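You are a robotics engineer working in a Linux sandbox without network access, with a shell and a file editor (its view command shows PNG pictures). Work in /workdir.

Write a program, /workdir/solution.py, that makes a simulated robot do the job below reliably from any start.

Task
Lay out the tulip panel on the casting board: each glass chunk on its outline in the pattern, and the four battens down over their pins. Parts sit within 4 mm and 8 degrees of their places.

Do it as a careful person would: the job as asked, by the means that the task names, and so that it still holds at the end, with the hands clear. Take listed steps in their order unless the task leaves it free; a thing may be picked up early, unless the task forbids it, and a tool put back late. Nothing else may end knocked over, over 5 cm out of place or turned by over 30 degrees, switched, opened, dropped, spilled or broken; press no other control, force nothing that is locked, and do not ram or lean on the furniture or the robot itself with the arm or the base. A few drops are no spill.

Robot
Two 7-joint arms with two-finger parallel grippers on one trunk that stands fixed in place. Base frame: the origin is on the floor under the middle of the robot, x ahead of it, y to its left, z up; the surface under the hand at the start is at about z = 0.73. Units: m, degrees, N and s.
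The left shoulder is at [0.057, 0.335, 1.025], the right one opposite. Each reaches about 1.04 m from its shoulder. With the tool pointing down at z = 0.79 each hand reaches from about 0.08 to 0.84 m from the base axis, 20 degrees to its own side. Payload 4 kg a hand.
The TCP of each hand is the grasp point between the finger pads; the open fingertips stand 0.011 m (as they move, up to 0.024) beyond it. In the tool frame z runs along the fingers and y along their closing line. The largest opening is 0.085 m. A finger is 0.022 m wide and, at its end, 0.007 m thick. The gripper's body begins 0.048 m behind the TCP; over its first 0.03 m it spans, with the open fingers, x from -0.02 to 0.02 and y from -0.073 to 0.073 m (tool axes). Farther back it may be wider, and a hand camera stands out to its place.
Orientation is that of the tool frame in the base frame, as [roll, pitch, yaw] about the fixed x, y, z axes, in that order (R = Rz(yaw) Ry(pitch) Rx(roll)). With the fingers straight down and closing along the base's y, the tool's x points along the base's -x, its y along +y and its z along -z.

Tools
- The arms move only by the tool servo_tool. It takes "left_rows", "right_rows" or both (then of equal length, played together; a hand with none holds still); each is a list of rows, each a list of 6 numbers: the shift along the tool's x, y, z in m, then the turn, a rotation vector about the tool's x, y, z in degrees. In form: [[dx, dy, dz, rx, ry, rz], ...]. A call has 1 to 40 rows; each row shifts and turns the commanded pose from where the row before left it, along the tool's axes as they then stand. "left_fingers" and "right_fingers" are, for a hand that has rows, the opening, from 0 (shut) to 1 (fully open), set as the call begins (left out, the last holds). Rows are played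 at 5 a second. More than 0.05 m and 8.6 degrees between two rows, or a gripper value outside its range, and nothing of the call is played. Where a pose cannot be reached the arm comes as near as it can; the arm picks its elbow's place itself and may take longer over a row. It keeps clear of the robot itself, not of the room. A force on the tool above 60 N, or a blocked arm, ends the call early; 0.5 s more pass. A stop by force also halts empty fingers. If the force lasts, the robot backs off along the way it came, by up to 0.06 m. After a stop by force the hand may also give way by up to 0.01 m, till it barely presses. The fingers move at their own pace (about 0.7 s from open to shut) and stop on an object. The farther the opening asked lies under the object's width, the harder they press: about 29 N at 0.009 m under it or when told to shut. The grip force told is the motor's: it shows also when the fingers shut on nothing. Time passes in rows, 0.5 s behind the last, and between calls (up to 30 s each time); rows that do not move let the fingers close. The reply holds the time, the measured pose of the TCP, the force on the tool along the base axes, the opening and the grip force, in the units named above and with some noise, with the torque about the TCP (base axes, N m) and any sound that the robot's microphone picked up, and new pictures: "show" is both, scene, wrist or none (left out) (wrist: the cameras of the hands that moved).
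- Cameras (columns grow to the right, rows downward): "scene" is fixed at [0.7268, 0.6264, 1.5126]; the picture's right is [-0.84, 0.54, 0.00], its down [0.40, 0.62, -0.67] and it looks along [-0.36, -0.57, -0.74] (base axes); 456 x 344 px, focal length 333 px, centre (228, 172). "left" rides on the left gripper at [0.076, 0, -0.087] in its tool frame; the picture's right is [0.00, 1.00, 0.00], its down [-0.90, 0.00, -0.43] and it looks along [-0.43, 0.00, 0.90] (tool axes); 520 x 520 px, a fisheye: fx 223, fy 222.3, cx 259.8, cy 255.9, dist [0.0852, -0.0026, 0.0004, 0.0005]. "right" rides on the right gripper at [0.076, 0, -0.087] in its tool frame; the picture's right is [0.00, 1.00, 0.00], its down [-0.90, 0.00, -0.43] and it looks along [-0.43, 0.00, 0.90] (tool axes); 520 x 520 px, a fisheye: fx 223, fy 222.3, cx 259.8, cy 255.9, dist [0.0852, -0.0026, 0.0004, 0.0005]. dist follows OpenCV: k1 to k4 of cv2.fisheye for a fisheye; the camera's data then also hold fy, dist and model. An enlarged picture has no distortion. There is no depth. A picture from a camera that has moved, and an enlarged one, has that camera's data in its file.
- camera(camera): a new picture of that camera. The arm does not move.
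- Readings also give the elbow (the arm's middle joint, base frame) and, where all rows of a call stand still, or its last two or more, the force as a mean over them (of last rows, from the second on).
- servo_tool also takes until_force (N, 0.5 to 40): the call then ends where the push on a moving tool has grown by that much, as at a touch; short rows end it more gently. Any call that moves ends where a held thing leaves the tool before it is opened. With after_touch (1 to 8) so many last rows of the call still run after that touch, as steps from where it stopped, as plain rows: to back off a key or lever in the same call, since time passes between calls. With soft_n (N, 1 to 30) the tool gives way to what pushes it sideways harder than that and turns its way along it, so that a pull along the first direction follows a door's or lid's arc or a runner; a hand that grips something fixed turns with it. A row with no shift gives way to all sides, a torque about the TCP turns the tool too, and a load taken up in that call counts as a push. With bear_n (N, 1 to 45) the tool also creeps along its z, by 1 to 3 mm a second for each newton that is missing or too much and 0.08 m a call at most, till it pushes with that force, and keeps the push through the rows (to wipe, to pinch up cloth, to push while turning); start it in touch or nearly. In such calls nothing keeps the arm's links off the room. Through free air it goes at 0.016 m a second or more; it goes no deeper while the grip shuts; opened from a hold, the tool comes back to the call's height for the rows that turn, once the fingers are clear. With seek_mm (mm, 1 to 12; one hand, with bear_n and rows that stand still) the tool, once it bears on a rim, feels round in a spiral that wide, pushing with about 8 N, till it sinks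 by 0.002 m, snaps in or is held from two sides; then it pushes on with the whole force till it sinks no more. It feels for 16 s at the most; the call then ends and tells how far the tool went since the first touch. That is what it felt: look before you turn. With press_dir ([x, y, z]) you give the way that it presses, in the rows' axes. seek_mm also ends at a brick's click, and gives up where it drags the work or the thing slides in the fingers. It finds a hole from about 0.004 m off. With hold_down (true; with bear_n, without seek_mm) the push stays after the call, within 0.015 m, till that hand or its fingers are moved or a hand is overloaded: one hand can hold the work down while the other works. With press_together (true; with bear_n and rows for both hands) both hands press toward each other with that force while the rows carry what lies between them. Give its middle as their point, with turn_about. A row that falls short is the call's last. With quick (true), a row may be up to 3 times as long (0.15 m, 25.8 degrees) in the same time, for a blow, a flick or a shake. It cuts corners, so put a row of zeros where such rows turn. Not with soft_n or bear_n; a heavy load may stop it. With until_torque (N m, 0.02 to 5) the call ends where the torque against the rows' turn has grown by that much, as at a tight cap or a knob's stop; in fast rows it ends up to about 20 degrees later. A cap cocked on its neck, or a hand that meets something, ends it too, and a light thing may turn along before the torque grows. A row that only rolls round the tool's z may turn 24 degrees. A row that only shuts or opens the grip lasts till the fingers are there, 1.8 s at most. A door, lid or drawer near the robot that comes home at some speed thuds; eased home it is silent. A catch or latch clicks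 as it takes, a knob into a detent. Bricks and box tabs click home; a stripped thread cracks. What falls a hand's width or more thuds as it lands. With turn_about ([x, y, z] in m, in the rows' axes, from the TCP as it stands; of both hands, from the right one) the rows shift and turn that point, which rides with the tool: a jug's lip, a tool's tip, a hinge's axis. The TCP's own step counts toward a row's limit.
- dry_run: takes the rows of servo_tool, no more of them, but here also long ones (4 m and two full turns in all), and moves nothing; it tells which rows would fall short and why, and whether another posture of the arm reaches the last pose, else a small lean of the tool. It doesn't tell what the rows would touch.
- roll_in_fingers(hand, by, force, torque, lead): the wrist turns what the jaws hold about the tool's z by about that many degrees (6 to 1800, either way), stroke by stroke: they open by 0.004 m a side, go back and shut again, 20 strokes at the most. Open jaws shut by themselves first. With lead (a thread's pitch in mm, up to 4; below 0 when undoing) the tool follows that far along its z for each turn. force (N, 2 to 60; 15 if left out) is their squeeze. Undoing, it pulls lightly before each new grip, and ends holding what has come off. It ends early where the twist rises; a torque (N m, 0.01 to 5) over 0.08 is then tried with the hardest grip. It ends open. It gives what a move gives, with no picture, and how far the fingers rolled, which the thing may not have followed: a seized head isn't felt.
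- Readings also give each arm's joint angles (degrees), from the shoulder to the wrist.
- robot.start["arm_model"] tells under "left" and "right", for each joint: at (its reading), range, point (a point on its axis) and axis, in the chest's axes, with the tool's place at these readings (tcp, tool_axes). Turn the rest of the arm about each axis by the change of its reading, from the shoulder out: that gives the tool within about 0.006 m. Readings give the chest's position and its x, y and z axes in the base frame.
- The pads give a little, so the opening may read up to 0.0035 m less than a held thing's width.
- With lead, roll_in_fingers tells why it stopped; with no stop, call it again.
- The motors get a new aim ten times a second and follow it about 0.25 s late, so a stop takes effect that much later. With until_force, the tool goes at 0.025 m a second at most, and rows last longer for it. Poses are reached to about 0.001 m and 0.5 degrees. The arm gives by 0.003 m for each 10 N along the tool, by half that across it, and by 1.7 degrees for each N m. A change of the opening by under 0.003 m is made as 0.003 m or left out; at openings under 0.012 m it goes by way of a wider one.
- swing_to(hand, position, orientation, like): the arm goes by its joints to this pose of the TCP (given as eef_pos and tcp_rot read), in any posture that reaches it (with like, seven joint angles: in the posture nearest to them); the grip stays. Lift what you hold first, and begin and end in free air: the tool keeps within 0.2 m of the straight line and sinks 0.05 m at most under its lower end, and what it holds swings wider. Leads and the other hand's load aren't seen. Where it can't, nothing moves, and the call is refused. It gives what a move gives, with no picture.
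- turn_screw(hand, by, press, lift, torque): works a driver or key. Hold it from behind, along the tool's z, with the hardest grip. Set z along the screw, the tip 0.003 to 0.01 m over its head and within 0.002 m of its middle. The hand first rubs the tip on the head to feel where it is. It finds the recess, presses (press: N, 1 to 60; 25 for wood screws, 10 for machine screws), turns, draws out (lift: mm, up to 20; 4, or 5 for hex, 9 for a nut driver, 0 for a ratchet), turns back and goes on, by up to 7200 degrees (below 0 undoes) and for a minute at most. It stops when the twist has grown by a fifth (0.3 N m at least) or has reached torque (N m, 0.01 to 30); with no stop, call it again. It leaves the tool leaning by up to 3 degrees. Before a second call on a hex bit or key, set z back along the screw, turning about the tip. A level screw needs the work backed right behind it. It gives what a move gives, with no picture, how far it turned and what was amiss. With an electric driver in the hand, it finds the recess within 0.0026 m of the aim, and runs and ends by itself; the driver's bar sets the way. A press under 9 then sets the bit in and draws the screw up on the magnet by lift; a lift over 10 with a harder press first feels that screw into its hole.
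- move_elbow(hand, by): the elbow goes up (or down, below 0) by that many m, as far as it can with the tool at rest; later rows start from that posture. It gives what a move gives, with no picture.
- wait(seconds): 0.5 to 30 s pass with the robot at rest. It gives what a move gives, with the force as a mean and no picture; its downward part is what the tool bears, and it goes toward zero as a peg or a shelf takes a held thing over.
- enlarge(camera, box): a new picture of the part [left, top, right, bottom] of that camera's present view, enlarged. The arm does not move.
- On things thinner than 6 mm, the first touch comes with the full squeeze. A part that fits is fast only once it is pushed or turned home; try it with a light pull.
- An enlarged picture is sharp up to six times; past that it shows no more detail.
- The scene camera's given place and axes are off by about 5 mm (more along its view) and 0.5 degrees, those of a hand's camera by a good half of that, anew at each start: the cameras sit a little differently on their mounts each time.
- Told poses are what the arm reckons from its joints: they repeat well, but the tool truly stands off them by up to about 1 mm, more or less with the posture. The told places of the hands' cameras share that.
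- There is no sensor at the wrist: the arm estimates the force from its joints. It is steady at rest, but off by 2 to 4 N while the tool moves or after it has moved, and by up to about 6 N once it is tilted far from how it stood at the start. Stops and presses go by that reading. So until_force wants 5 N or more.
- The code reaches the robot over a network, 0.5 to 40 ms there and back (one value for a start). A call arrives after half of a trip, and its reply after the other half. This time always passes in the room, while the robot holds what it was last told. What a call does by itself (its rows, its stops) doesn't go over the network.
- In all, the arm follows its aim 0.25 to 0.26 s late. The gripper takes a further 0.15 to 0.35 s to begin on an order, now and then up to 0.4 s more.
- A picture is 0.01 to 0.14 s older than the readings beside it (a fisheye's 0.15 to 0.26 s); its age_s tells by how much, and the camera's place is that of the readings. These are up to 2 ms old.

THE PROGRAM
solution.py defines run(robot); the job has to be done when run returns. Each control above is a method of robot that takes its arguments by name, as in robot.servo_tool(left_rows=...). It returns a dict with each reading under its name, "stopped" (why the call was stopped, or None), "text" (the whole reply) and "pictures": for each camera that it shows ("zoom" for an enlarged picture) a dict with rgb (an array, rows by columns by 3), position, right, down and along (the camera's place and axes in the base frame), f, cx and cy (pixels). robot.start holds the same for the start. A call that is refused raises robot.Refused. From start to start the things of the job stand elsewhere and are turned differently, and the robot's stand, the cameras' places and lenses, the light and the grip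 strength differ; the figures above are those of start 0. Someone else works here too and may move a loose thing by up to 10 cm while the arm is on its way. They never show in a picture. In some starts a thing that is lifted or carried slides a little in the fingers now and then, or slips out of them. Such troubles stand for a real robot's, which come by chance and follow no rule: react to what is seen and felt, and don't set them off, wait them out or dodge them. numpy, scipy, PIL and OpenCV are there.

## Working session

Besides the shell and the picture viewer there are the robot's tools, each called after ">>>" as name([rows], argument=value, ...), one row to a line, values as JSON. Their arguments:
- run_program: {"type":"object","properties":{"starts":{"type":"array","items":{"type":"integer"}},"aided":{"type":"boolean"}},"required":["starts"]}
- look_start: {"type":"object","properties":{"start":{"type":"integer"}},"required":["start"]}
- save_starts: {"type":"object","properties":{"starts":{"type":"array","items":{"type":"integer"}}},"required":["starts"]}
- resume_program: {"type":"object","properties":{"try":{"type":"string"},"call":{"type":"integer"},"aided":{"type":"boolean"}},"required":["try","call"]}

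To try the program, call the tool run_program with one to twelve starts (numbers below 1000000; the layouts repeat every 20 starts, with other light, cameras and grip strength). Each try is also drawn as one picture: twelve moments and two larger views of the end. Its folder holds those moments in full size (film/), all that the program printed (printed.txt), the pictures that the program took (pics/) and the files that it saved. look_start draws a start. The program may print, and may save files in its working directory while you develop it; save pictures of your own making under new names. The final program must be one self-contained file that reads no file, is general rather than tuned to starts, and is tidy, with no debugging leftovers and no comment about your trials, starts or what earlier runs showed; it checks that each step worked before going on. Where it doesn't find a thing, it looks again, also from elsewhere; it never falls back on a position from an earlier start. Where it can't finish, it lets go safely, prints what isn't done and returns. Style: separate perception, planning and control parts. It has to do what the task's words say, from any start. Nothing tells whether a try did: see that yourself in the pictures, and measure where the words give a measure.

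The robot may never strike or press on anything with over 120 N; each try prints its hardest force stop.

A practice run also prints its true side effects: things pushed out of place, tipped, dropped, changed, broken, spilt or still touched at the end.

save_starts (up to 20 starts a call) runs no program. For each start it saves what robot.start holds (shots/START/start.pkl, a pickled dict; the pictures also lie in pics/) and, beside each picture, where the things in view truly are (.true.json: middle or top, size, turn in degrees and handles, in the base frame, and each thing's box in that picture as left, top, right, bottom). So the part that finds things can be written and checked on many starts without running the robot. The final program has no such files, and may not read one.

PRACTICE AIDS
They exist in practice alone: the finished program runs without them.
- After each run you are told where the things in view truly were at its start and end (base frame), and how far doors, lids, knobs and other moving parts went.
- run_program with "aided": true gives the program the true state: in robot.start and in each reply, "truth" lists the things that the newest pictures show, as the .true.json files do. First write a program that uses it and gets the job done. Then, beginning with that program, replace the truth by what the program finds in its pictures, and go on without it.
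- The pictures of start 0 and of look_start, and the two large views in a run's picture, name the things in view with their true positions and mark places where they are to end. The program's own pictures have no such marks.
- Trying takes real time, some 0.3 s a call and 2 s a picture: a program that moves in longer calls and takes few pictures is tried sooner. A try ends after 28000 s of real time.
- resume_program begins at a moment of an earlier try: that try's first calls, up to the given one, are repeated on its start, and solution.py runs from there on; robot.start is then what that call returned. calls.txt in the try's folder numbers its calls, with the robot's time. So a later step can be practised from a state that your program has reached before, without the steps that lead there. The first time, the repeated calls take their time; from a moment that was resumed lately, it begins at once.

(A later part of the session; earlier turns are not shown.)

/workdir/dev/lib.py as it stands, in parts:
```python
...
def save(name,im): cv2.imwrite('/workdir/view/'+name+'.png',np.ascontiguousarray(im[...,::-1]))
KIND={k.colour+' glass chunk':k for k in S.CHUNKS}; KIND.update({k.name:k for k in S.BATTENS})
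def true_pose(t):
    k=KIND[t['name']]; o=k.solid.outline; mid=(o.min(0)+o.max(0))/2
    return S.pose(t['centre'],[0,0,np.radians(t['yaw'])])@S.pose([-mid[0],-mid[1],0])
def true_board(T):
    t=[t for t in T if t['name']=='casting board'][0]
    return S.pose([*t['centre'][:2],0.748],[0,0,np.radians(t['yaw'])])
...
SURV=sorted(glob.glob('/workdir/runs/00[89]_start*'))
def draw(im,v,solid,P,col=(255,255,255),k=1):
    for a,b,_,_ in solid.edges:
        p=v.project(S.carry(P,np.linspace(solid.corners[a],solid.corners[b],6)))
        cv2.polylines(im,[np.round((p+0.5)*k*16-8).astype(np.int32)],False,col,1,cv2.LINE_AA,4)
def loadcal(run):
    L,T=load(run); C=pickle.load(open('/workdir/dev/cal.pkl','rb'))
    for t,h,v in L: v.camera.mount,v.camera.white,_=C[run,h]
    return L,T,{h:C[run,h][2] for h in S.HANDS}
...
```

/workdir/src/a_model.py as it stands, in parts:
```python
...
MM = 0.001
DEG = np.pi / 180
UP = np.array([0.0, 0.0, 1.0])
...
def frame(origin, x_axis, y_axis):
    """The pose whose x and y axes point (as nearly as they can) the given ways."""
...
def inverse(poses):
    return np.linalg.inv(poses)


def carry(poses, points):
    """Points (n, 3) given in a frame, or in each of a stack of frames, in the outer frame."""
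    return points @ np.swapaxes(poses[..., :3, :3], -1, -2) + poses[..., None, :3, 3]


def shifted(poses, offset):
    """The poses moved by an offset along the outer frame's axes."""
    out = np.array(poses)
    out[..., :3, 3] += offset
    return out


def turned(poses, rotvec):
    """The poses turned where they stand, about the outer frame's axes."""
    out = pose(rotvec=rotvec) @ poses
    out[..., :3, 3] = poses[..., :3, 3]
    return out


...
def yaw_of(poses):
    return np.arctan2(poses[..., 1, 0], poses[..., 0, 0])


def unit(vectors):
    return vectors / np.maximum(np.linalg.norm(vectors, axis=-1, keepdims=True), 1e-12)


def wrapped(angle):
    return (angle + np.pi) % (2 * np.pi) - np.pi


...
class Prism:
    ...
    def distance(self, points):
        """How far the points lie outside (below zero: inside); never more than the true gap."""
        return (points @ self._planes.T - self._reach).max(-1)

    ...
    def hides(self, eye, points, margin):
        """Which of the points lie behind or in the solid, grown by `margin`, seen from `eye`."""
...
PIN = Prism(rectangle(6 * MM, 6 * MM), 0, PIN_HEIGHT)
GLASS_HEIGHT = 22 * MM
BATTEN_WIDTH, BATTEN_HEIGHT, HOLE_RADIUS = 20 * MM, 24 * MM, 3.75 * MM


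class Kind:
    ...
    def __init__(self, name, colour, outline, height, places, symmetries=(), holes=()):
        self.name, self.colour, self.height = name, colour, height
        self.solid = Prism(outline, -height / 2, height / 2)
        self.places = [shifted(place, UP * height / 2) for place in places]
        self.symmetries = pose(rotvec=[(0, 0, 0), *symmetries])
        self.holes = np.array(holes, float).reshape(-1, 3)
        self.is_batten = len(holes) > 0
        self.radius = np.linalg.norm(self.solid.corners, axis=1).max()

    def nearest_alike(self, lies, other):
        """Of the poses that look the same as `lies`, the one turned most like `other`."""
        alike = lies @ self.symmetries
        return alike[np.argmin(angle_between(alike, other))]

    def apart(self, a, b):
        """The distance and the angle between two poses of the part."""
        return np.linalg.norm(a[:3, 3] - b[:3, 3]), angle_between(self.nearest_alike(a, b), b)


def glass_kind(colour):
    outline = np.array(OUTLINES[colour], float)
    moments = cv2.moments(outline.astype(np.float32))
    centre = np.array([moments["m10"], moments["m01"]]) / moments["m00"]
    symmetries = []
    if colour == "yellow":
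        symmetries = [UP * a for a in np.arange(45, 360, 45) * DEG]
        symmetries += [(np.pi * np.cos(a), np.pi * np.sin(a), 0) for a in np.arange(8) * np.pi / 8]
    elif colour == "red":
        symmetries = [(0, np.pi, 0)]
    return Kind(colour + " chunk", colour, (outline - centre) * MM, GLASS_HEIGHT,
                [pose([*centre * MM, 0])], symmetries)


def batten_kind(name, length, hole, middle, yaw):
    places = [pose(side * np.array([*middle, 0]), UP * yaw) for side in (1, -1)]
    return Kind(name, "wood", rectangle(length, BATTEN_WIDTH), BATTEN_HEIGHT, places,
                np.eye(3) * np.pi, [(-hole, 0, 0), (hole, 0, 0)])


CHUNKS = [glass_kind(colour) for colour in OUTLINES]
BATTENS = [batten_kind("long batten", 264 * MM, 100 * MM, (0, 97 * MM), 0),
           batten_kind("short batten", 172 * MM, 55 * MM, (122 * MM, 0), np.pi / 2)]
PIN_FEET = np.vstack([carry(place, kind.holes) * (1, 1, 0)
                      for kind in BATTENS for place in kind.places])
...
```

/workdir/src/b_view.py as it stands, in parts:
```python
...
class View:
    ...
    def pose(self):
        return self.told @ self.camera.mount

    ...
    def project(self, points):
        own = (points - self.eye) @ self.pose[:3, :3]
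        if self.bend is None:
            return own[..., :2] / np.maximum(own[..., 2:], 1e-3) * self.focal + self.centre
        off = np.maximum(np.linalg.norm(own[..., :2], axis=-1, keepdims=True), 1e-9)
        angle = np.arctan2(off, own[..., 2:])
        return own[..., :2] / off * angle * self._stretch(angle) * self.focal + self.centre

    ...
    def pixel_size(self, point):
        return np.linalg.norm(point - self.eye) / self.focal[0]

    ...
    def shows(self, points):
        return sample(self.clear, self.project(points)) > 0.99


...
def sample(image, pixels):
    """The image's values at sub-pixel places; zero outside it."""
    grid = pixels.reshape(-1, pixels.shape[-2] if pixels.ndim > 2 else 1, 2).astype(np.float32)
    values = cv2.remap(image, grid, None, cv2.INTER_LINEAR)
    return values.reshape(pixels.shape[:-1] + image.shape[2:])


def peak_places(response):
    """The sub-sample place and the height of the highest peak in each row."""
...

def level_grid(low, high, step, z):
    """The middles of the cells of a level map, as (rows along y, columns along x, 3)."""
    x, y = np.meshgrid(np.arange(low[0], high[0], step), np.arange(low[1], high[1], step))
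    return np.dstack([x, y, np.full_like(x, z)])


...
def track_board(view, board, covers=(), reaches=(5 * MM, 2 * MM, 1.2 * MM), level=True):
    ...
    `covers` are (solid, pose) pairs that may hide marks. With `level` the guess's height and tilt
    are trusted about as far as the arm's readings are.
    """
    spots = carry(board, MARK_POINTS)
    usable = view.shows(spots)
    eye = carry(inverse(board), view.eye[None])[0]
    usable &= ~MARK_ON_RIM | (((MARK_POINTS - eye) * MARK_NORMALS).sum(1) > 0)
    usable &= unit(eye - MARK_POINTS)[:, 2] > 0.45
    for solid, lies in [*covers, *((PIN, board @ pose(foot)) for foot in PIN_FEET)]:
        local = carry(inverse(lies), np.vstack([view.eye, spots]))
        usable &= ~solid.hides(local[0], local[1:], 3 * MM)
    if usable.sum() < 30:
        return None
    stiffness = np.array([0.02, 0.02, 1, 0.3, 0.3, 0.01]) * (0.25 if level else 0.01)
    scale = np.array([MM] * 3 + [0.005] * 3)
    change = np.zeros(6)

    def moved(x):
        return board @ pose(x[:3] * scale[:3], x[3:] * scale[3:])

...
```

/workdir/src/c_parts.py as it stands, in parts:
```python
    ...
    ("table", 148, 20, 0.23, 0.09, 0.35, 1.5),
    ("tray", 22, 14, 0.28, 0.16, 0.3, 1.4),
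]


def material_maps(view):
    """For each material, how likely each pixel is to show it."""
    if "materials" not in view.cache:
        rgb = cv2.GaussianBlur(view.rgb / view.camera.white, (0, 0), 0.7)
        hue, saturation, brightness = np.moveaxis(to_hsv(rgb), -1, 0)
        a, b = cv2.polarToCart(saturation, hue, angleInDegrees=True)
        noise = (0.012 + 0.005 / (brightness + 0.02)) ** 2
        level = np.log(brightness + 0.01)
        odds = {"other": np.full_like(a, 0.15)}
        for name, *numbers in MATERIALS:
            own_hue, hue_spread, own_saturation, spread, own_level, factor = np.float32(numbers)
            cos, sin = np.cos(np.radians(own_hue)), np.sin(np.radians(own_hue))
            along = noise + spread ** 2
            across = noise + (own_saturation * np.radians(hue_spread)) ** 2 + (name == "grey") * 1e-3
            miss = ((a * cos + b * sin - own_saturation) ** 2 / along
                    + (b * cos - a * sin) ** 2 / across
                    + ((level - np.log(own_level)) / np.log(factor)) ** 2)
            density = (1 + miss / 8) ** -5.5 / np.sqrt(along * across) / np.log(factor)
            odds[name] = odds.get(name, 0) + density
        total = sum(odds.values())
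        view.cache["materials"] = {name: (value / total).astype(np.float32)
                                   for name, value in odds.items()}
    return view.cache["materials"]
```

View /workdir/view/a.png

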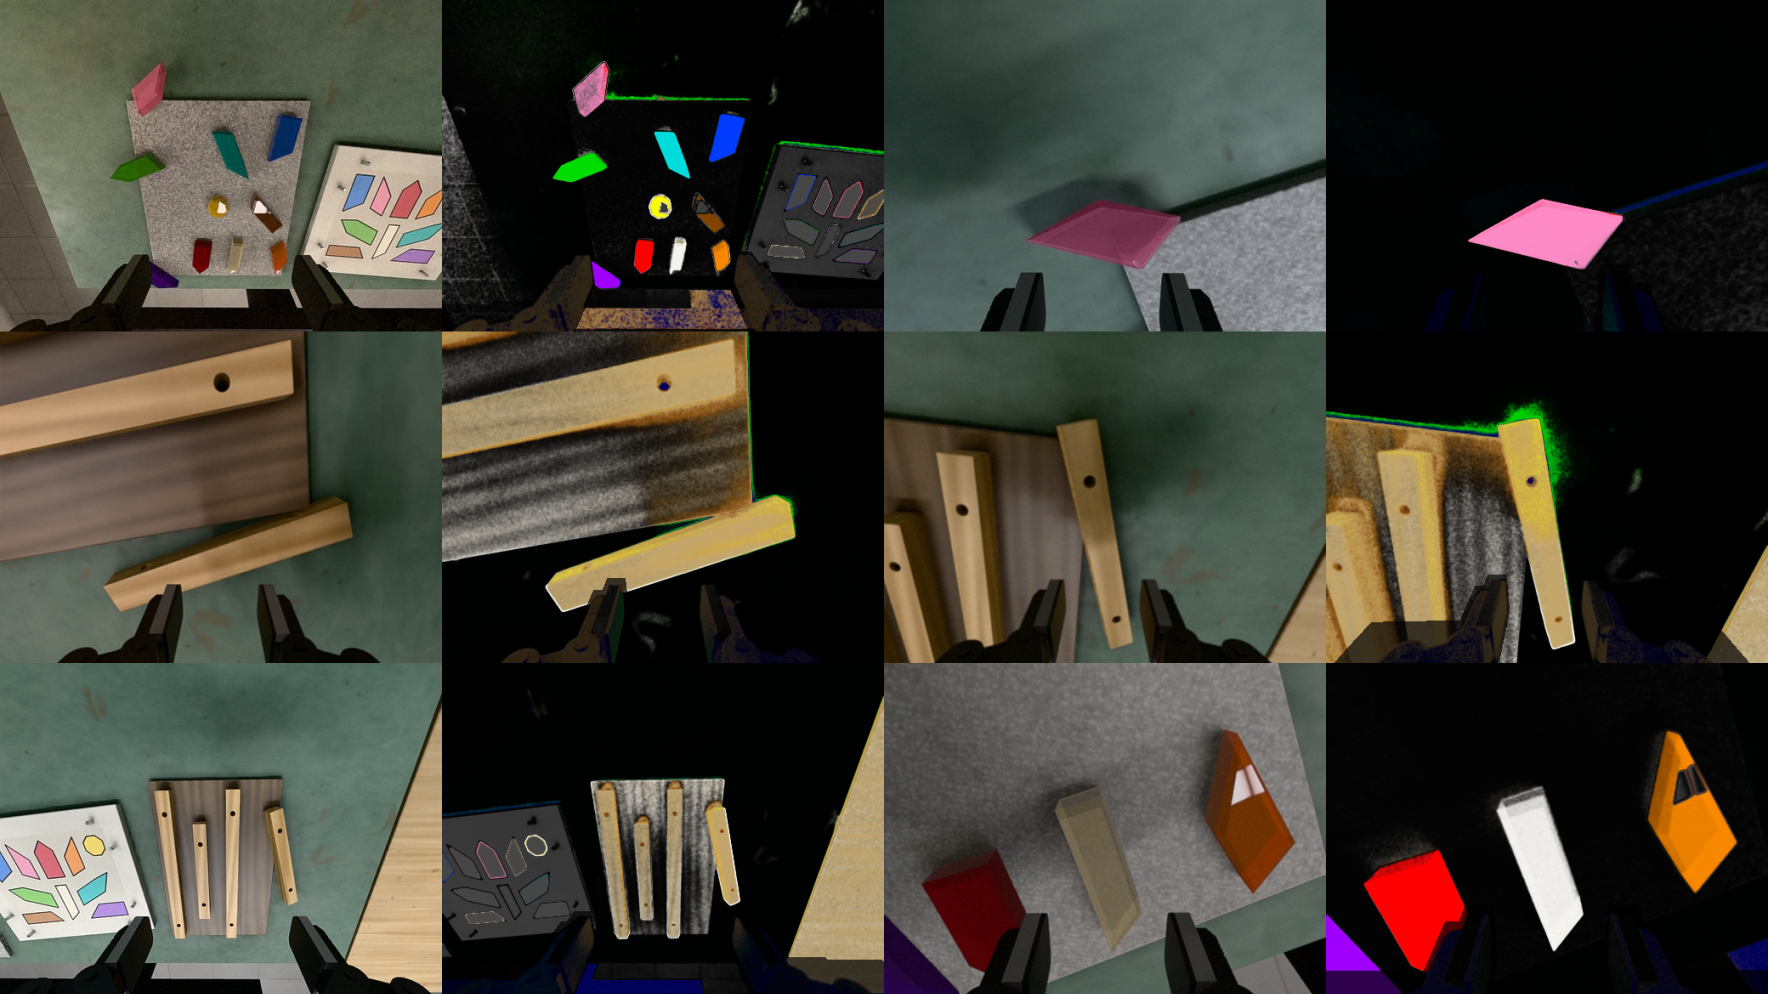

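```bash
cd /workdir; python - <<'E'
s=open('/workdir/src/c_parts.py').read()
s=s.replace('''    ("tray", 22, 14, 0.28, 0.16, 0.3, 1.4),
]
''','''    ("table", 135, 22, 0.5, 0.18, 0.14, 1.5),
    ("tray", 18, 10, 0.25, 0.12, 0.35, 1.35),
    ("tray", 28, 3.5, 0.55, 0.15, 0.24, 1.35),
]
COMMONNESS = {"grey": 2, "table": 4, "tray": 3}
''')
s=s.replace("noise = (0.012 + 0.005 / (brightness + 0.02)) ** 2","noise = (0.006 + 0.004 / (brightness + 0.02)) ** 2")
s=s.replace("odds[name] = odds.get(name, 0) + density","odds[name] = odds.get(name, 0) + density * COMMONNESS.get(name, 1)")
s+='''

def tones(view):
    """The picture in terms that make a step of colour count like a step of brightness."""
    if "tones" not in view.cache:
        rgb = cv2.GaussianBlur(view.rgb.astype(np.float32), (0, 0), 0.6)
        total = rgb.sum(2, keepdims=True) + 30
        view.cache["tones"] = np.dstack([rgb / total, 0.2 * np.log(total)])
    return view.cache["tones"]


# ---- Fitting a part to pictures -------------------------------------------------------

def seen_edges(kind, lies, view, covers):
    """Points on the part's edges that the view shows, the way across the edge at each of them,
    and whether it belongs to the silhouette."""
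    eye = carry(inverse(lies), view.eye[None])[0]
    facing = kind.solid.normals @ eye > kind.solid.offsets
    points, ways, faces = kind.marks
    count = facing[faces].sum(1)
    across = unit(np.cross(ways, points - eye))
    across *= np.sign((across * kind.solid.normals[faces].sum(1)).sum(1, keepdims=True))
    on_outline = (count == 1) & (faces[:, 0] != faces[:, 1])
    spots = carry(lies, points)
    shown = (count > 0) & view.shows(spots) & ~hidden(view, spots, covers)
    return spots[shown], across[shown] @ lies[:3, :3].T, on_outline[shown]


def edge_offsets(kind, view, spots, across, reach, by_colour):
    """How far across each edge point the picture has its edge, and how plain that is (0 to 1).

    By colour, the edge is where the part's material ends; otherwise it is the sharpest step.
    """
    step = max(0.6 * view.pixel_size(spots.mean(0)), reach / 12)
    side = 4 if by_colour else 1
    count = int(reach / step) + side + 2
    offsets = np.arange(-count, count + 1) * step
    pixels = view.project(spots[:, None] + offsets[:, None] * across[:, None])
    if by_colour:
        sums = np.cumsum(sample(material_maps(view)[kind.colour], pixels), axis=1)
        response = (2 * sums[:, side:-side] - sums[:, :-2 * side] - sums[:, 2 * side:]) / side
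        middle = offsets[side:-side] + step / 2
    else:
        values = sample(tones(view), pixels)
        response = np.linalg.norm(values[:, 2:] - values[:, :-2], axis=2) / 0.12
        middle = offsets[1:-1]
    place, height = peak_places(response * (1 - 0.25 * (middle / reach) ** 2))
    offset = middle[0] + place * step
    free = view.shows(spots + (offset + side * step)[:, None] * across)
    return offset, np.clip(height, 0, 1) ** 2 * free


def agreement(kind, lies, views, covers=()):
    """How well the part's silhouette follows the border of its colour: from 0 (not at all) to 1.

    Also gives the share of the silhouette that the views show at all.
    """
    steps = []
    for view in views:
        spots, across, on_outline = seen_edges(kind, lies, view, covers)
        if on_outline.any():
            gap = max(1.2 * MM, 1.2 * view.pixel_size(lies[:3, 3]))
            offsets = np.array([-2, -1, 1, 2])[:, None] * gap
            pixels = view.project(spots[on_outline, None] + offsets * across[on_outline, None])
            values = sample(material_maps(view)[kind.colour], pixels)
            steps.extend(values @ (0.5, 0.5, -0.5, -0.5))
    whole = len(views) * kind.girth / MARK_SPACING
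    return np.sum(steps) / (len(steps) + 5), len(steps) / whole


FREE, LEVEL = np.ones(6), np.array([1, 1, 0, 0, 0, 1])
ROUGH = ((10 * MM, True), (6 * MM, True))
FINE = ((5 * MM, True), (3 * MM, True), (2 * MM, False), (1.5 * MM, False))


def fit_part(kind, lies, views, covers=(), stages=FINE, freedom=FREE, axes=np.eye(3)):
    """Move the part till its edges lie on those in the pictures.

    `freedom` marks the shifts and turns, along the columns of `axes`, that are allowed.
    """
    basis = np.kron(np.eye(2), axes) * freedom * np.repeat([1, 1 / (30 * MM)], 3)
    for reach, by_colour in stages:
        rows, offsets, weights = [], [], []
        for view in views:
            spots, across, on_outline = seen_edges(kind, lies, view, covers)
            used = on_outline | (kind.is_batten and not by_colour)
            if used.any():
                spots, across = spots[used], across[used]
                offset, plain = edge_offsets(kind, view, spots, across, reach, by_colour)
                rows.append(np.hstack([across, np.cross(spots - lies[:3, 3], across)]) @ basis)
                offsets.append(offset)
                weights.append(plain * MM / max(view.pixel_size(lies[:3, 3]), 0.4 * MM))
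        if not rows:
            break
        rows, offsets, weights = np.vstack(rows), np.hstack(offsets), np.hstack(weights)
        change = np.zeros(6)
        for tolerance in reach * np.array([1, 0.5, 0.3, 0.25]):
            trust = weights / (1 + ((rows @ change - offsets) / tolerance) ** 2)
            change = np.linalg.solve(rows.T * trust @ rows + 0.15 * np.eye(6), rows.T * trust @ offsets)
        change = basis @ change
        lies = turned(shifted(lies, change[:3]), change[3:])
    return lies


def settled(kind, lies, levels):
    """The part laid exactly flat on the nearest of the levels, if it very nearly lies so; or None."""
    downward = kind.solid.normals @ lies[:3, :3].T
    face = downward[:, 2].argmin()
    heights = np.array(levels) + kind.solid.offsets[face]
    height = heights[np.abs(heights - lies[2, 3]).argmin()]
    flat = shifted(turned(lies, np.cross(downward[face], -UP)), UP * (height - lies[2, 3]))
    moved = carry(flat, kind.solid.corners) - carry(lies, kind.solid.corners)
    return flat if np.abs(moved[:, 2]).max() < 4 * MM else None


def part_guesses(kind, views, low, high, z, covers):
    """Rough poses: where a map of the part's colour looks like one of its footprints."""
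    step = 3 * MM
    grid = level_grid(low, high, step, z + 11 * MM)
    total, count = np.zeros((2, *grid.shape[:2]), np.float32)
    for view in views:
        pixels = view.project(grid)
        clear = sample(view.clear, pixels)
        total += sample(material_maps(view)[kind.colour], pixels) * clear
        count += clear
    seen = total / (count + 0.2)
    for solid, lies in covers:
        corners = (carry(lies, solid.corners)[:, :2] - low) / step
        cv2.fillConvexPoly(seen, cv2.convexHull(np.round(corners).astype(np.int32)), 0)
    half = int(kind.radius / step) + 5
    seen = np.pad(seen, half)
    guesses = []
    for rest in kind.rests:
        found = []
        for yaw in np.arange(0, 180 if kind.is_batten else 360, 3 if kind.is_batten else 12) * DEG:
            lies = pose(rotvec=UP * yaw) @ rest
            corners = carry(lies, kind.solid.corners)[:, :2] / step + half
            inside = np.zeros((2 * half + 1,) * 2, np.float32)
            cv2.fillConvexPoly(inside, cv2.convexHull(np.round(corners * 8).astype(np.int32)), 1,
                               shift=3)
            ring = cv2.dilate(inside, np.ones((9, 9))) - cv2.dilate(inside, np.ones((3, 3)))
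            match = cv2.filter2D(seen, -1, inside / inside.sum() - ring / ring.sum())
            match = match[half:-half, half:-half]
            for _ in range(3):
                row, column = np.unravel_index(match.argmax(), match.shape)
                found.append((match[row, column], shifted(lies, [*grid[row, column, :2], z])))
                match[max(0, row - 10):row + 11, max(0, column - 10):column + 11] = -1
        guesses += distinct(kind, found, 20 * MM, 60 * DEG)[:4]
    return [lies for value, lies in guesses if value > 0.15]


def distinct(kind, scored, distance, angle):
    """The (score, pose) pairs, best first, without those that are near a better one."""
    kept = []
    for value, lies in sorted(scored, key=lambda item: -item[0]):
        if all(np.linalg.norm(lies[:3, 3] - other[:3, 3]) > distance
               or kind.apart(lies, other)[1] > angle for _, other in kept):
            kept.append((value, lies))
        if len(kept) == 6:
            break
    return kept


def find_part(kind, views, low, high, levels, covers=()):
    """The pose of the part that agrees best with the views, within the bounds, and its agreement."""
    def scored(lies):
        return agreement(kind, lies, views, covers)[0], lies

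    rough = [scored(fit_part(kind, lies, views, covers, ROUGH))
             for lies in part_guesses(kind, views, low, high, levels[1] - 2 * MM, covers)]
    fine = [scored(fit_part(kind, lies, views, covers, ROUGH + FINE))
            for _, lies in distinct(kind, rough, 3 * MM, 10 * DEG)]
    if not fine:
        return None, 0.0
    value, lies = max(fine, key=lambda item: item[0])
    flat = settled(kind, lies, levels)
    if flat is not None:
        value, lies = scored(fit_part(kind, flat, views, covers, freedom=LEVEL))
    return lies, value
'''
open('/workdir/src/c_parts.py','w').write(s)

s=open('/workdir/src/b_view.py').read()
s=s.replace('''def level_grid(''','''def hidden(view, points, covers):
    """Which of the points lie behind any of the covers, which are (solid, pose) pairs."""
    out = np.zeros(len(points), bool)
    for solid, lies in covers:
        local = carry(inverse(lies), np.vstack([view.eye, points]))
        out |= solid.hides(local[0], local[1:], 2 * MM)
    return out


def level_grid(''')
s=s.replace('''    for solid, lies in [*covers, *((PIN, board @ pose(foot)) for foot in PIN_FEET)]:
        local = carry(inverse(lies), np.vstack([view.eye, spots]))
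        usable &= ~solid.hides(local[0], local[1:], 3 * MM)
''','''    usable &= ~hidden(view, spots, [*covers, *((PIN, board @ pose(foot)) for foot in PIN_FEET)])
''')
open('/workdir/src/b_view.py','w').write(s)

s=open('/workdir/src/a_model.py').read()
s=s.replace('''        self.radius = np.linalg.norm(self.solid.corners, axis=1).max()
''','''        self.radius = np.linalg.norm(self.solid.corners, axis=1).max()
        self.girth = cv2.arcLength(self.solid.outline.astype(np.float32), True)
        self.rests, self.marks = self._rests(), self._marks()

    def _rests(self):
        """The different ways in which the part can lie on a level floor at z = 0."""
        rests = []
        for normal, height in zip(self.solid.normals[::-1], self.solid.offsets[::-1]):
            side = np.cross(normal, (1, 0.1, 0.01))
            rest = shifted(inverse(frame((0, 0, 0), side, np.cross(side, normal))), UP * height)
            stable = self.solid.distance(normal * height) < 1e-6
            known = any((rest @ self.symmetries)[:, 2, :3].dot(other[2, :3]).max() > 0.999
                        for other in rests)
            if stable and height < 22 * MM and not known:
                rests.append(rest)
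        return rests

    def _marks(self):
        """Points on the edges and round the holes, the edge's way and its two faces at each."""
        marks = []
        for a, b, *faces in self.solid.edges:
            a, b = self.solid.corners[[a, b]]
            count = max(5, round(np.linalg.norm(b - a) / MARK_SPACING))
            marks += [(a + share * (b - a), unit(b - a), faces)
                      for share in (np.arange(count) + 1) / (count + 1)]
        bottom = len(self.solid.normals) - 2
        for hole, face, angle in product(self.holes, (bottom, bottom + 1), np.arange(12) * 30 * DEG):
            spoke = np.array([np.cos(angle), np.sin(angle), 0])
            marks.append((hole + spoke * HOLE_RADIUS + self.solid.normals[face] * self.height / 2,
                          np.cross(UP, spoke), (face, face)))
        return [np.array(column) for column in zip(*marks)]
''')
s=s.replace("GLASS_HEIGHT = 22 * MM\n","GLASS_HEIGHT = 22 * MM\nMARK_SPACING = 4 * MM\n")
open('/workdir/src/a_model.py','w').write(s)
E
cat > dev/t_find.py <<'E'
from lib import *
def tilt(P): return np.degrees(np.arccos(np.clip(P[2,2],-1,1)))
def bbmid(k,P):
    o=k.solid.outline; mid=(o.min(0)+o.max(0))/2; return S.carry(P,np.array([[*mid,0]]))[0]
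def cmp(k,P,T):
    c=bbmid(k,P); ts=[t for t in T if KIND.get(t['name']) is k]; t=min(ts,key=lambda t:np.linalg.norm(c-t['centre']))
    A=k.nearest_alike(P,true_pose(t)); dy=np.degrees(S.wrapped(S.yaw_of(A)-np.radians(t['yaw'])))
    return (bbmid(k,A)-t['centre'])*1000,dy,tilt(A),t['tilt']
if __name__=='__main__':
  print({k.name:len(k.rests) for k in S.CHUNKS+S.BATTENS})
  OUT={}
  for run in [r for r in SURV if len(sys.argv)<2 or r.split('start')[1] in sys.argv[1:]]:
    L,T,B=loadcal(run); t0=time.time(); lines=[]; E=[]; sc=[]
    for h,kinds,dy in (('left',S.CHUNKS,0.31),('right',[S.BATTENS[0]]*2+[S.BATTENS[1]]*2,-0.29)):
        V=[v for t,hh,v in L if hh==h and t=='survey']; c=B[h][:2,3]+[0,dy]; covers=[]; OUT[run,h]=[]
        for k in kinds:
            P,val=S.find_part(k,V,c-0.24,c+0.24,[0.73,0.74,0.748],covers if k.is_batten else ())
            if P is None: lines.append(f'   {k.name} none'); continue
            covers.append((k.solid,P)); d,yaw,tl,tt=cmp(k,P,T); sc.append(val); OUT[run,h].append((k.name,P,val))
            if tt or abs(d).max()>2 or abs(yaw)>2 or tl>0.1 or val<0.5: lines.append(f'   {k.name} {val:.2f} {d} yaw {yaw:.1f} tilt {tl:.0f} true {tt}')
            else: E.append([*d[:2],yaw])
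    print(run[-3:],round(time.time()-t0),'s',np.std(E,0),np.array(sc)); print('\n'.join(lines))
  pickle.dump(OUT,open('/workdir/dev/found.pkl','wb'))
E
python dev/t_find.py
```

```text
{'pink chunk': 6, 'orange chunk': 6, 'red chunk': 2, 'blue chunk': 4, 'yellow chunk': 2, 'cream chunk': 4, 'green chunk': 4, 'teal chunk': 4, 'brown chunk': 4, 'purple chunk': 4, 'long batten': 2, 'short batten': 2}
rt0 29 s [0.5  0.56 0.38] [0.89 0.48 0.69 0.77 0.68 0.54 0.6  0.62 0.38 0.83 0.6  0.57 0.67 0.45]
   pink chunk 0.89 [-3.03  0.29 -1.1 ] yaw 0.2 tilt 27 true 30
   orange chunk 0.48 [ 0.06  1.07 -3.19] yaw 0.6 tilt 6 true 0
   red chunk 0.69 [-3.07 -0.02 -2.33] yaw -46.1 tilt 81 true 0
   blue chunk 0.77 [-0.61  0.27 -2.55] yaw -0.9 tilt 16 true 0
   yellow chunk 0.68 [-1.44  0.49 -2.75] yaw -1.7 tilt 82 true 0
   green chunk 0.60 [-5.11  3.32  2.64] yaw -22.2 tilt 79 true 0
   teal chunk 0.62 [ 0.78  1.17 -5.9 ] yaw 1.1 tilt 5 true 0
   brown chunk 0.38 [ -0.11  -1.89 -11.5 ] yaw -1.6 tilt 84 true 0
   purple chunk 0.83 [-3.76  0.9  -1.73] yaw 0.3 tilt 8 true 11
   short batten 0.45 [ 1.27 -1.47  6.  ] yaw -0.2 tilt 90 true 0
rt3 29 s [0. 0. 0.] [0.53 0.64 0.71 0.72 0.61 0.65 0.58 0.24 0.77 0.45 0.38 0.44 0.3 ]
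   pink chunk none
   orange chunk 0.53 [ 0.23  1.66 -1.46] yaw 3.7 tilt 15 true 0
   red chunk 0.64 [-2.86  0.29 -7.05] yaw -3.1 tilt 14 true 0
   blue chunk 0.71 [ 2.27  1.56 -3.16] yaw 0.3 tilt 14 true 0
   yellow chunk 0.72 [ 1.38  2.59 -4.55] yaw -5.2 tilt 17 true 0
   green chunk 0.65 [ 0.04  1.17 -5.84] yaw -1.6 tilt 4 true 0
   teal chunk 0.58 [ 3.14  1.1  -4.46] yaw -1.7 tilt 11 true 0
   brown chunk 0.24 [ 6.26  9.72 -9.5 ] yaw -179.6 tilt 90 true 0
   purple chunk 0.77 [-0.9   2.28 -3.57] yaw 1.3 tilt 11 true 0
   long batten 0.45 [ 1.33 -0.25  0.  ] yaw -0.7 tilt 0 true 0
   long batten 0.38 [ 0.7  -0.75  1.02] yaw -0.7 tilt 84 true 0
   short batten 0.44 [-0.5  -0.04 -0.12] yaw -0.8 tilt 82 true 0
   short batten 0.30 [ 0.66 -0.41  0.  ] yaw -0.4 tilt 0 true 0
t22 25 s [0.24 0.08 0.06] [0.68 0.63 0.67 0.82 0.72 0.49 0.65 0.73 0.24 0.74 0.66 0.62 0.68 0.62]
   pink chunk 0.68 [ 2.36 -1.41  0.  ] yaw -0.7 tilt 0 true 0
   orange chunk 0.63 [ 0.18  0.6  -3.27] yaw 1.8 tilt 3 true 0
   red chunk 0.67 [-0.16  1.66 -3.86] yaw 0.5 tilt 8 true 0
   blue chunk 0.82 [ 0.89 -0.52 -1.5 ] yaw 0.3 tilt 11 true 0
   yellow chunk 0.72 [ 0.85  0.25 -1.49] yaw 22.5 tilt 84 true 0
   cream chunk 0.49 [ 1.07 -1.23 -3.97] yaw -1.1 tilt 10 true 0
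   green chunk 0.65 [ 2.31  0.31 -3.03] yaw 2.0 tilt 6 true 0
   teal chunk 0.73 [ 1.95 -0.69 -1.72] yaw -0.1 tilt 6 true 0
   brown chunk 0.24 [-0.79 -1.69  0.5 ] yaw 1.6 tilt 90 true 0
   purple chunk 0.74 [3.04 1.16 0.  ] yaw 0.0 tilt 0 true 0
   short batten 0.68 [-0.96  0.25  0.65] yaw 0.0 tilt 13 true 13
t24 24 s [0.27 0.7  0.1 ] [0.68 0.72 0.81 0.9  0.81 0.73 0.84 0.85 0.46 0.9  0.46 0.47 0.42 0.42]
   pink chunk 0.68 [-1.23 -2.2  -0.53] yaw -0.6 tilt 15 true 15
   orange chunk 0.72 [-0.53 -1.29 -1.26] yaw 1.2 tilt 6 true 0
   red chunk 0.81 [-0.29 -1.79 -3.91] yaw -0.6 tilt 4 true 0
   blue chunk 0.90 [-0.27 -1.85 -2.25] yaw -0.4 tilt 7 true 0
   yellow chunk 0.81 [-0.13 -0.57 -3.11] yaw -3.5 tilt 7 true 0
   teal chunk 0.85 [-0.23 -0.97 -3.01] yaw 0.1 tilt 4 true 0
   brown chunk 0.46 [ 0.55 -2.02 -4.8 ] yaw 179.6 tilt 83 true 0
   long batten 0.46 [0.31 0.42 0.  ] yaw 0.3 tilt 0 true 0
   long batten 0.47 [-106.95  -84.86  -12.  ] yaw 10.0 tilt 90 true 0
   short batten 0.42 [13.76 77.39 10.  ] yaw -10.0 tilt 90 true 90
   short batten 0.42 [ 56.53  62.73 -18.12] yaw 0.2 tilt 23 true 0
t25 26 s [0.32 0.4  0.37] [0.77 0.75 0.8  0.9  0.87 0.74 0.82 0.76 0.41 0.92 0.57 0.51 0.59 0.43]
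   red chunk 0.80 [ 1.23 -0.09 -2.74] yaw -1.7 tilt 5 true 0
   blue chunk 0.90 [ 1.54 -0.33 -2.48] yaw -0.2 tilt 4 true 0
   yellow chunk 0.87 [ 1.54  1.01 -2.79] yaw 0.4 tilt 5 true 0
   green chunk 0.82 [ 1.22  0.4  -3.52] yaw 0.3 tilt 1 true 0
   brown chunk 0.41 [ 0.85 -2.26 -3.7 ] yaw 0.2 tilt 103 true 0
   purple chunk 0.92 [1.39 0.4  0.5 ] yaw -1.2 tilt 90 true 90
   long batten 0.51 [ 0.61 -0.26 -2.  ] yaw -0.4 tilt 90 true 0
   short batten 0.59 [ 0.3  -1.16 -2.57] yaw -0.2 tilt 19 true 13
   short batten 0.43 [ 0.04 -0.09  0.  ] yaw -0.1 tilt 0 true 0
t30 23 s [0.24 0.4  0.07] [0.92 0.6  0.77 0.89 0.77 0.6  0.55 0.76 0.41 0.74 0.64 0.61 0.67 0.59]
   pink chunk 0.92 [-0.56 -1.05 -1.54] yaw 2.2 tilt 31 true 34
   orange chunk 0.60 [-0.12 -0.57 -4.26] yaw 0.9 tilt 5 true 0
   red chunk 0.77 [-2.52 -1.08 -6.69] yaw -0.1 tilt 8 true 0
   blue chunk 0.89 [ 0.78 -1.46 -3.06] yaw -0.5 tilt 8 true 0
   yellow chunk 0.77 [-0.35 -0.76 -4.79] yaw 7.3 tilt 10 true 0
   cream chunk 0.60 [-0.54 -1.4  -3.18] yaw -0.3 tilt 7 true 0
   green chunk 0.55 [ 1.53 -0.62 -4.08] yaw -0.6 tilt 14 true 12
   teal chunk 0.76 [ 1.84 -0.74 -4.07] yaw 0.4 tilt 5 true 0
   brown chunk 0.41 [ 0.08 -3.54 -6.24] yaw 180.0 tilt 104 true 0
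   purple chunk 0.74 [ 0.2  -0.49 -3.06] yaw 0.9 tilt 16 true 13
   short batten 0.67 [-0.37 -0.43 -0.88] yaw 0.1 tilt 13 true 12
t31 23 s [0.73 0.65 0.13] [0.88 0.53 0.81 0.88 0.78 0.56 0.6  0.8  0.37 0.83 0.69 0.65 0.75 0.62]
   orange chunk 0.53 [-0.24 -1.   -5.17] yaw 0.1 tilt 10 true 0
   red chunk 0.81 [-0.72  0.74 -4.14] yaw 0.3 tilt 7 true 0
   blue chunk 0.88 [-0.14  0.95 -2.67] yaw 0.4 tilt 9 true 0
   yellow chunk 0.78 [ 0.53  0.65 -3.96] yaw -3.3 tilt 9 true 0
   cream chunk 0.56 [-0.29 -0.52 -2.66] yaw 1.2 tilt 6 true 0
   green chunk 0.60 [ 0.69  2.89 -4.69] yaw -1.3 tilt 18 true 0
   teal chunk 0.80 [ 0.39  1.03 -3.4 ] yaw 0.5 tilt 8 true 0
   brown chunk 0.37 [ 2.9   1.74 -2.56] yaw -0.2 tilt 105 true 0
   purple chunk 0.83 [-0.93 -0.42 -3.68] yaw -0.6 tilt 4 true 0
   short batten 0.75 [ 0.5  -0.84 -1.95] yaw 0.0 tilt 10 true 11
t33 26 s [0.69 0.3  0.34] [0.89 0.57 0.76 0.8  0.74 0.58 0.68 0.65 0.35 0.83 0.67 0.62 0.71 0.58]
   pink chunk 0.89 [ 0.71 -0.23 -2.17] yaw 2.2 tilt 21 true 22
   orange chunk 0.57 [-1.71 -1.53 -7.46] yaw 0.4 tilt 12 true 0
   red chunk 0.76 [ 0.66 -0.29 -4.85] yaw 0.1 tilt 17 true 0
   blue chunk 0.80 [ 2.65 -0.58 -1.81] yaw 0.6 tilt 7 true 0
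   yellow chunk 0.74 [ 1.66 -1.51 -1.53] yaw -23.7 tilt 84 true 0
   green chunk 0.68 [ 1.63  0.81 -6.27] yaw -0.9 tilt 12 true 0
   teal chunk 0.65 [ 3.07  0.23 -5.12] yaw 1.8 tilt 4 true 0
   brown chunk 0.35 [ 0.19 -4.54 -5.16] yaw -179.3 tilt 103 true 0
   purple chunk 0.83 [-0.93 -0.84 -3.49] yaw 1.6 tilt 14 true 23
   short batten 0.71 [ 0.52 -0.93  0.  ] yaw -0.2 tilt 90 true 90
t35 26 s [0.31 0.88 0.23] [0.93 0.44 0.81 0.78 0.72 0.66 0.75 0.78 0.49 0.9  0.6  0.56 0.68 0.47]
   pink chunk 0.93 [ 0.15  1.01 -2.26] yaw 0.5 tilt 19 true 21
   orange chunk 0.44 [ 0.76  2.32 -3.74] yaw 0.8 tilt 8 true 0
   red chunk 0.81 [-1.11  0.85 -5.37] yaw -0.4 tilt 11 true 0
   blue chunk 0.78 [ 0.56  0.64 -2.8 ] yaw -0.9 tilt 9 true 0
   yellow chunk 0.72 [-0.3   0.69 -1.28] yaw 64.6 tilt 85 true 0
   green chunk 0.75 [ 0.22  2.68 -5.94] yaw -0.2 tilt 11 true 0
   teal chunk 0.78 [-0.05  1.72 -3.67] yaw 2.3 tilt 9 true 0
   brown chunk 0.49 [ 0.87  1.73 -2.31] yaw 0.2 tilt 93 true 90
   long batten 0.56 [ 0.11 -1.33  2.17] yaw -0.1 tilt 90 true 0
   short batten 0.68 [ 0.38 -1.29 -2.01] yaw -0.1 tilt 78 true 22
   short batten 0.47 [ 0.05 -2.18  1.69] yaw 0.1 tilt 87 true 0
t37 27 s [0. 0. 0.] [0.27 0.57 0.76 0.83 0.75 0.63 0.78 0.76 0.24 0.79 0.59 0.54 0.72 0.54]
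   pink chunk 0.27 [-0.44  2.09  0.  ] yaw 0.4 tilt 0 true 0
   orange chunk 0.57 [-1.2   1.62 -0.46] yaw 0.0 tilt 10 true 0
   red chunk 0.76 [-1.1   1.13 -4.35] yaw -0.3 tilt 10 true 0
   blue chunk 0.83 [-0.04  0.49 -2.75] yaw -0.6 tilt 7 true 0
   yellow chunk 0.75 [ 0.29  1.67 -4.17] yaw 13.0 tilt 5 true 0
   cream chunk 0.63 [-0.17  1.28 -1.86] yaw 0.5 tilt 4 true 0
   green chunk 0.78 [ 0.16  2.96 -4.02] yaw -1.8 tilt 14 true 0
   teal chunk 0.76 [ 0.77  1.02 -3.58] yaw 0.2 tilt 5 true 0
   brown chunk 0.24 [-1.59  1.22 -4.15] yaw -0.8 tilt 87 true 0
   purple chunk 0.79 [-0.56  2.41  0.26] yaw -0.8 tilt 12 true 15
   long batten 0.59 [ 0.77 -1.35  0.9 ] yaw -0.1 tilt 89 true 0
   long batten 0.54 [ 1.89 -1.07 -2.  ] yaw -0.1 tilt 90 true 0
   short batten 0.72 [ 0.28 -0.71 -0.77] yaw -0.3 tilt 10 true 9
```

```bash
cd /workdir; python - <<'E'
import sys; sys.path.insert(0,'dev')
from lib import *
ims=[]
for run in SURV:
    L,T,B=loadcal(run); D=B['left']@S.inverse(true_board(T))
    for tag,h,v in L:
        if tag.startswith('close') and h=='left':
            for t in T:
                if 'chunk' in t['name'] and t['tilt']==0 and t['name'].split()[0] in('red','blue','orange','green','yellow','teal'):
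                    k=KIND[t['name']]; P=S.shifted(true_pose(t),B['left'][:3,3]-true_board(T)[:3,3]); c=v.project(P[:3,3])
                    if 130<c[0]<390 and 130<c[1]<230 and v.shows(S.carry(P,k.solid.corners)).all():
                        im=cv2.resize((255*(v.rgb/255.)**0.7).astype(np.uint8),None,fx=2,fy=2,interpolation=cv2.INTER_CUBIC); im2=im.copy(); draw(im2,v,k.solid,P,k=2)
                        x,y=(c*2).astype(int); ims+=[np.vstack([i[y-190:y+190,x-190:x+190] for i in (im,im2)])]
print(len(ims)); save('a',grid(ims[:8:2]+ims[-1:],5))
E
```

```text
1
```

View /workdir/view/a.png

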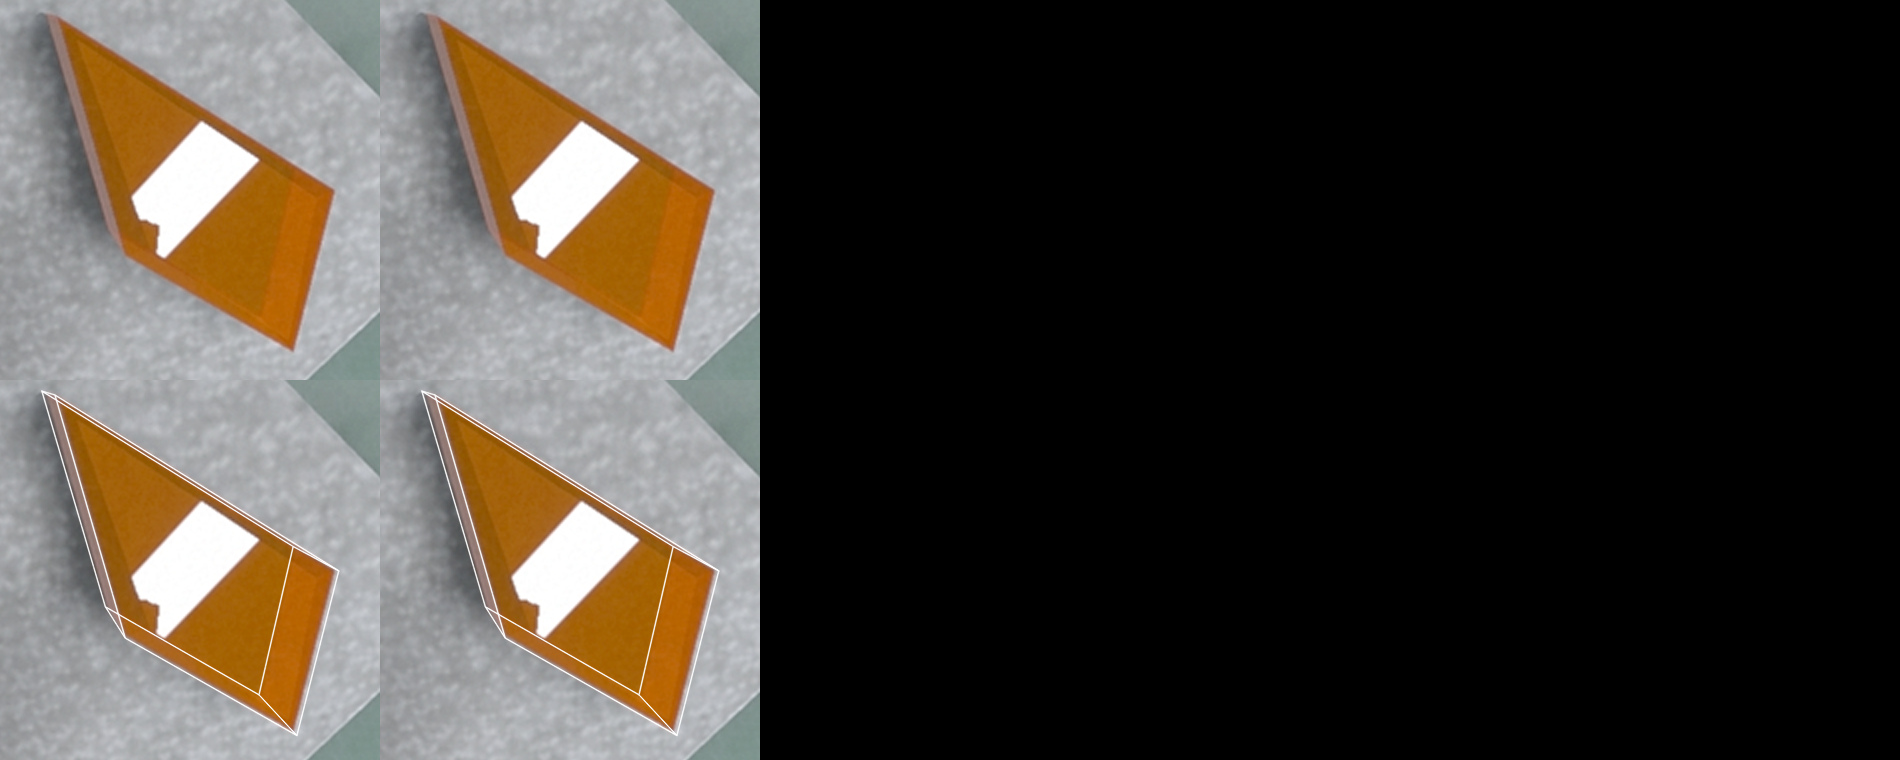

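```bash
cd /workdir; python - <<'E'
import sys; sys.path.insert(0,'dev')
from lib import *
ims=[]
for run,name in (('008_start3','pink'),('009_start25','purple'),('009_start35','brown')):
    L,T,B=loadcal('/workdir/runs/'+run)
    v=[v for tag,h,v in L if tag.startswith('close:'+name)][0]
    im=cv2.resize((255*(v.rgb/255.)**0.6).astype(np.uint8)[130:390,130:390],None,fx=2.2,fy=2.2,interpolation=cv2.INTER_CUBIC); ims.append(im)
save('a',grid(ims,3))
E
```

```text
(no output)
```

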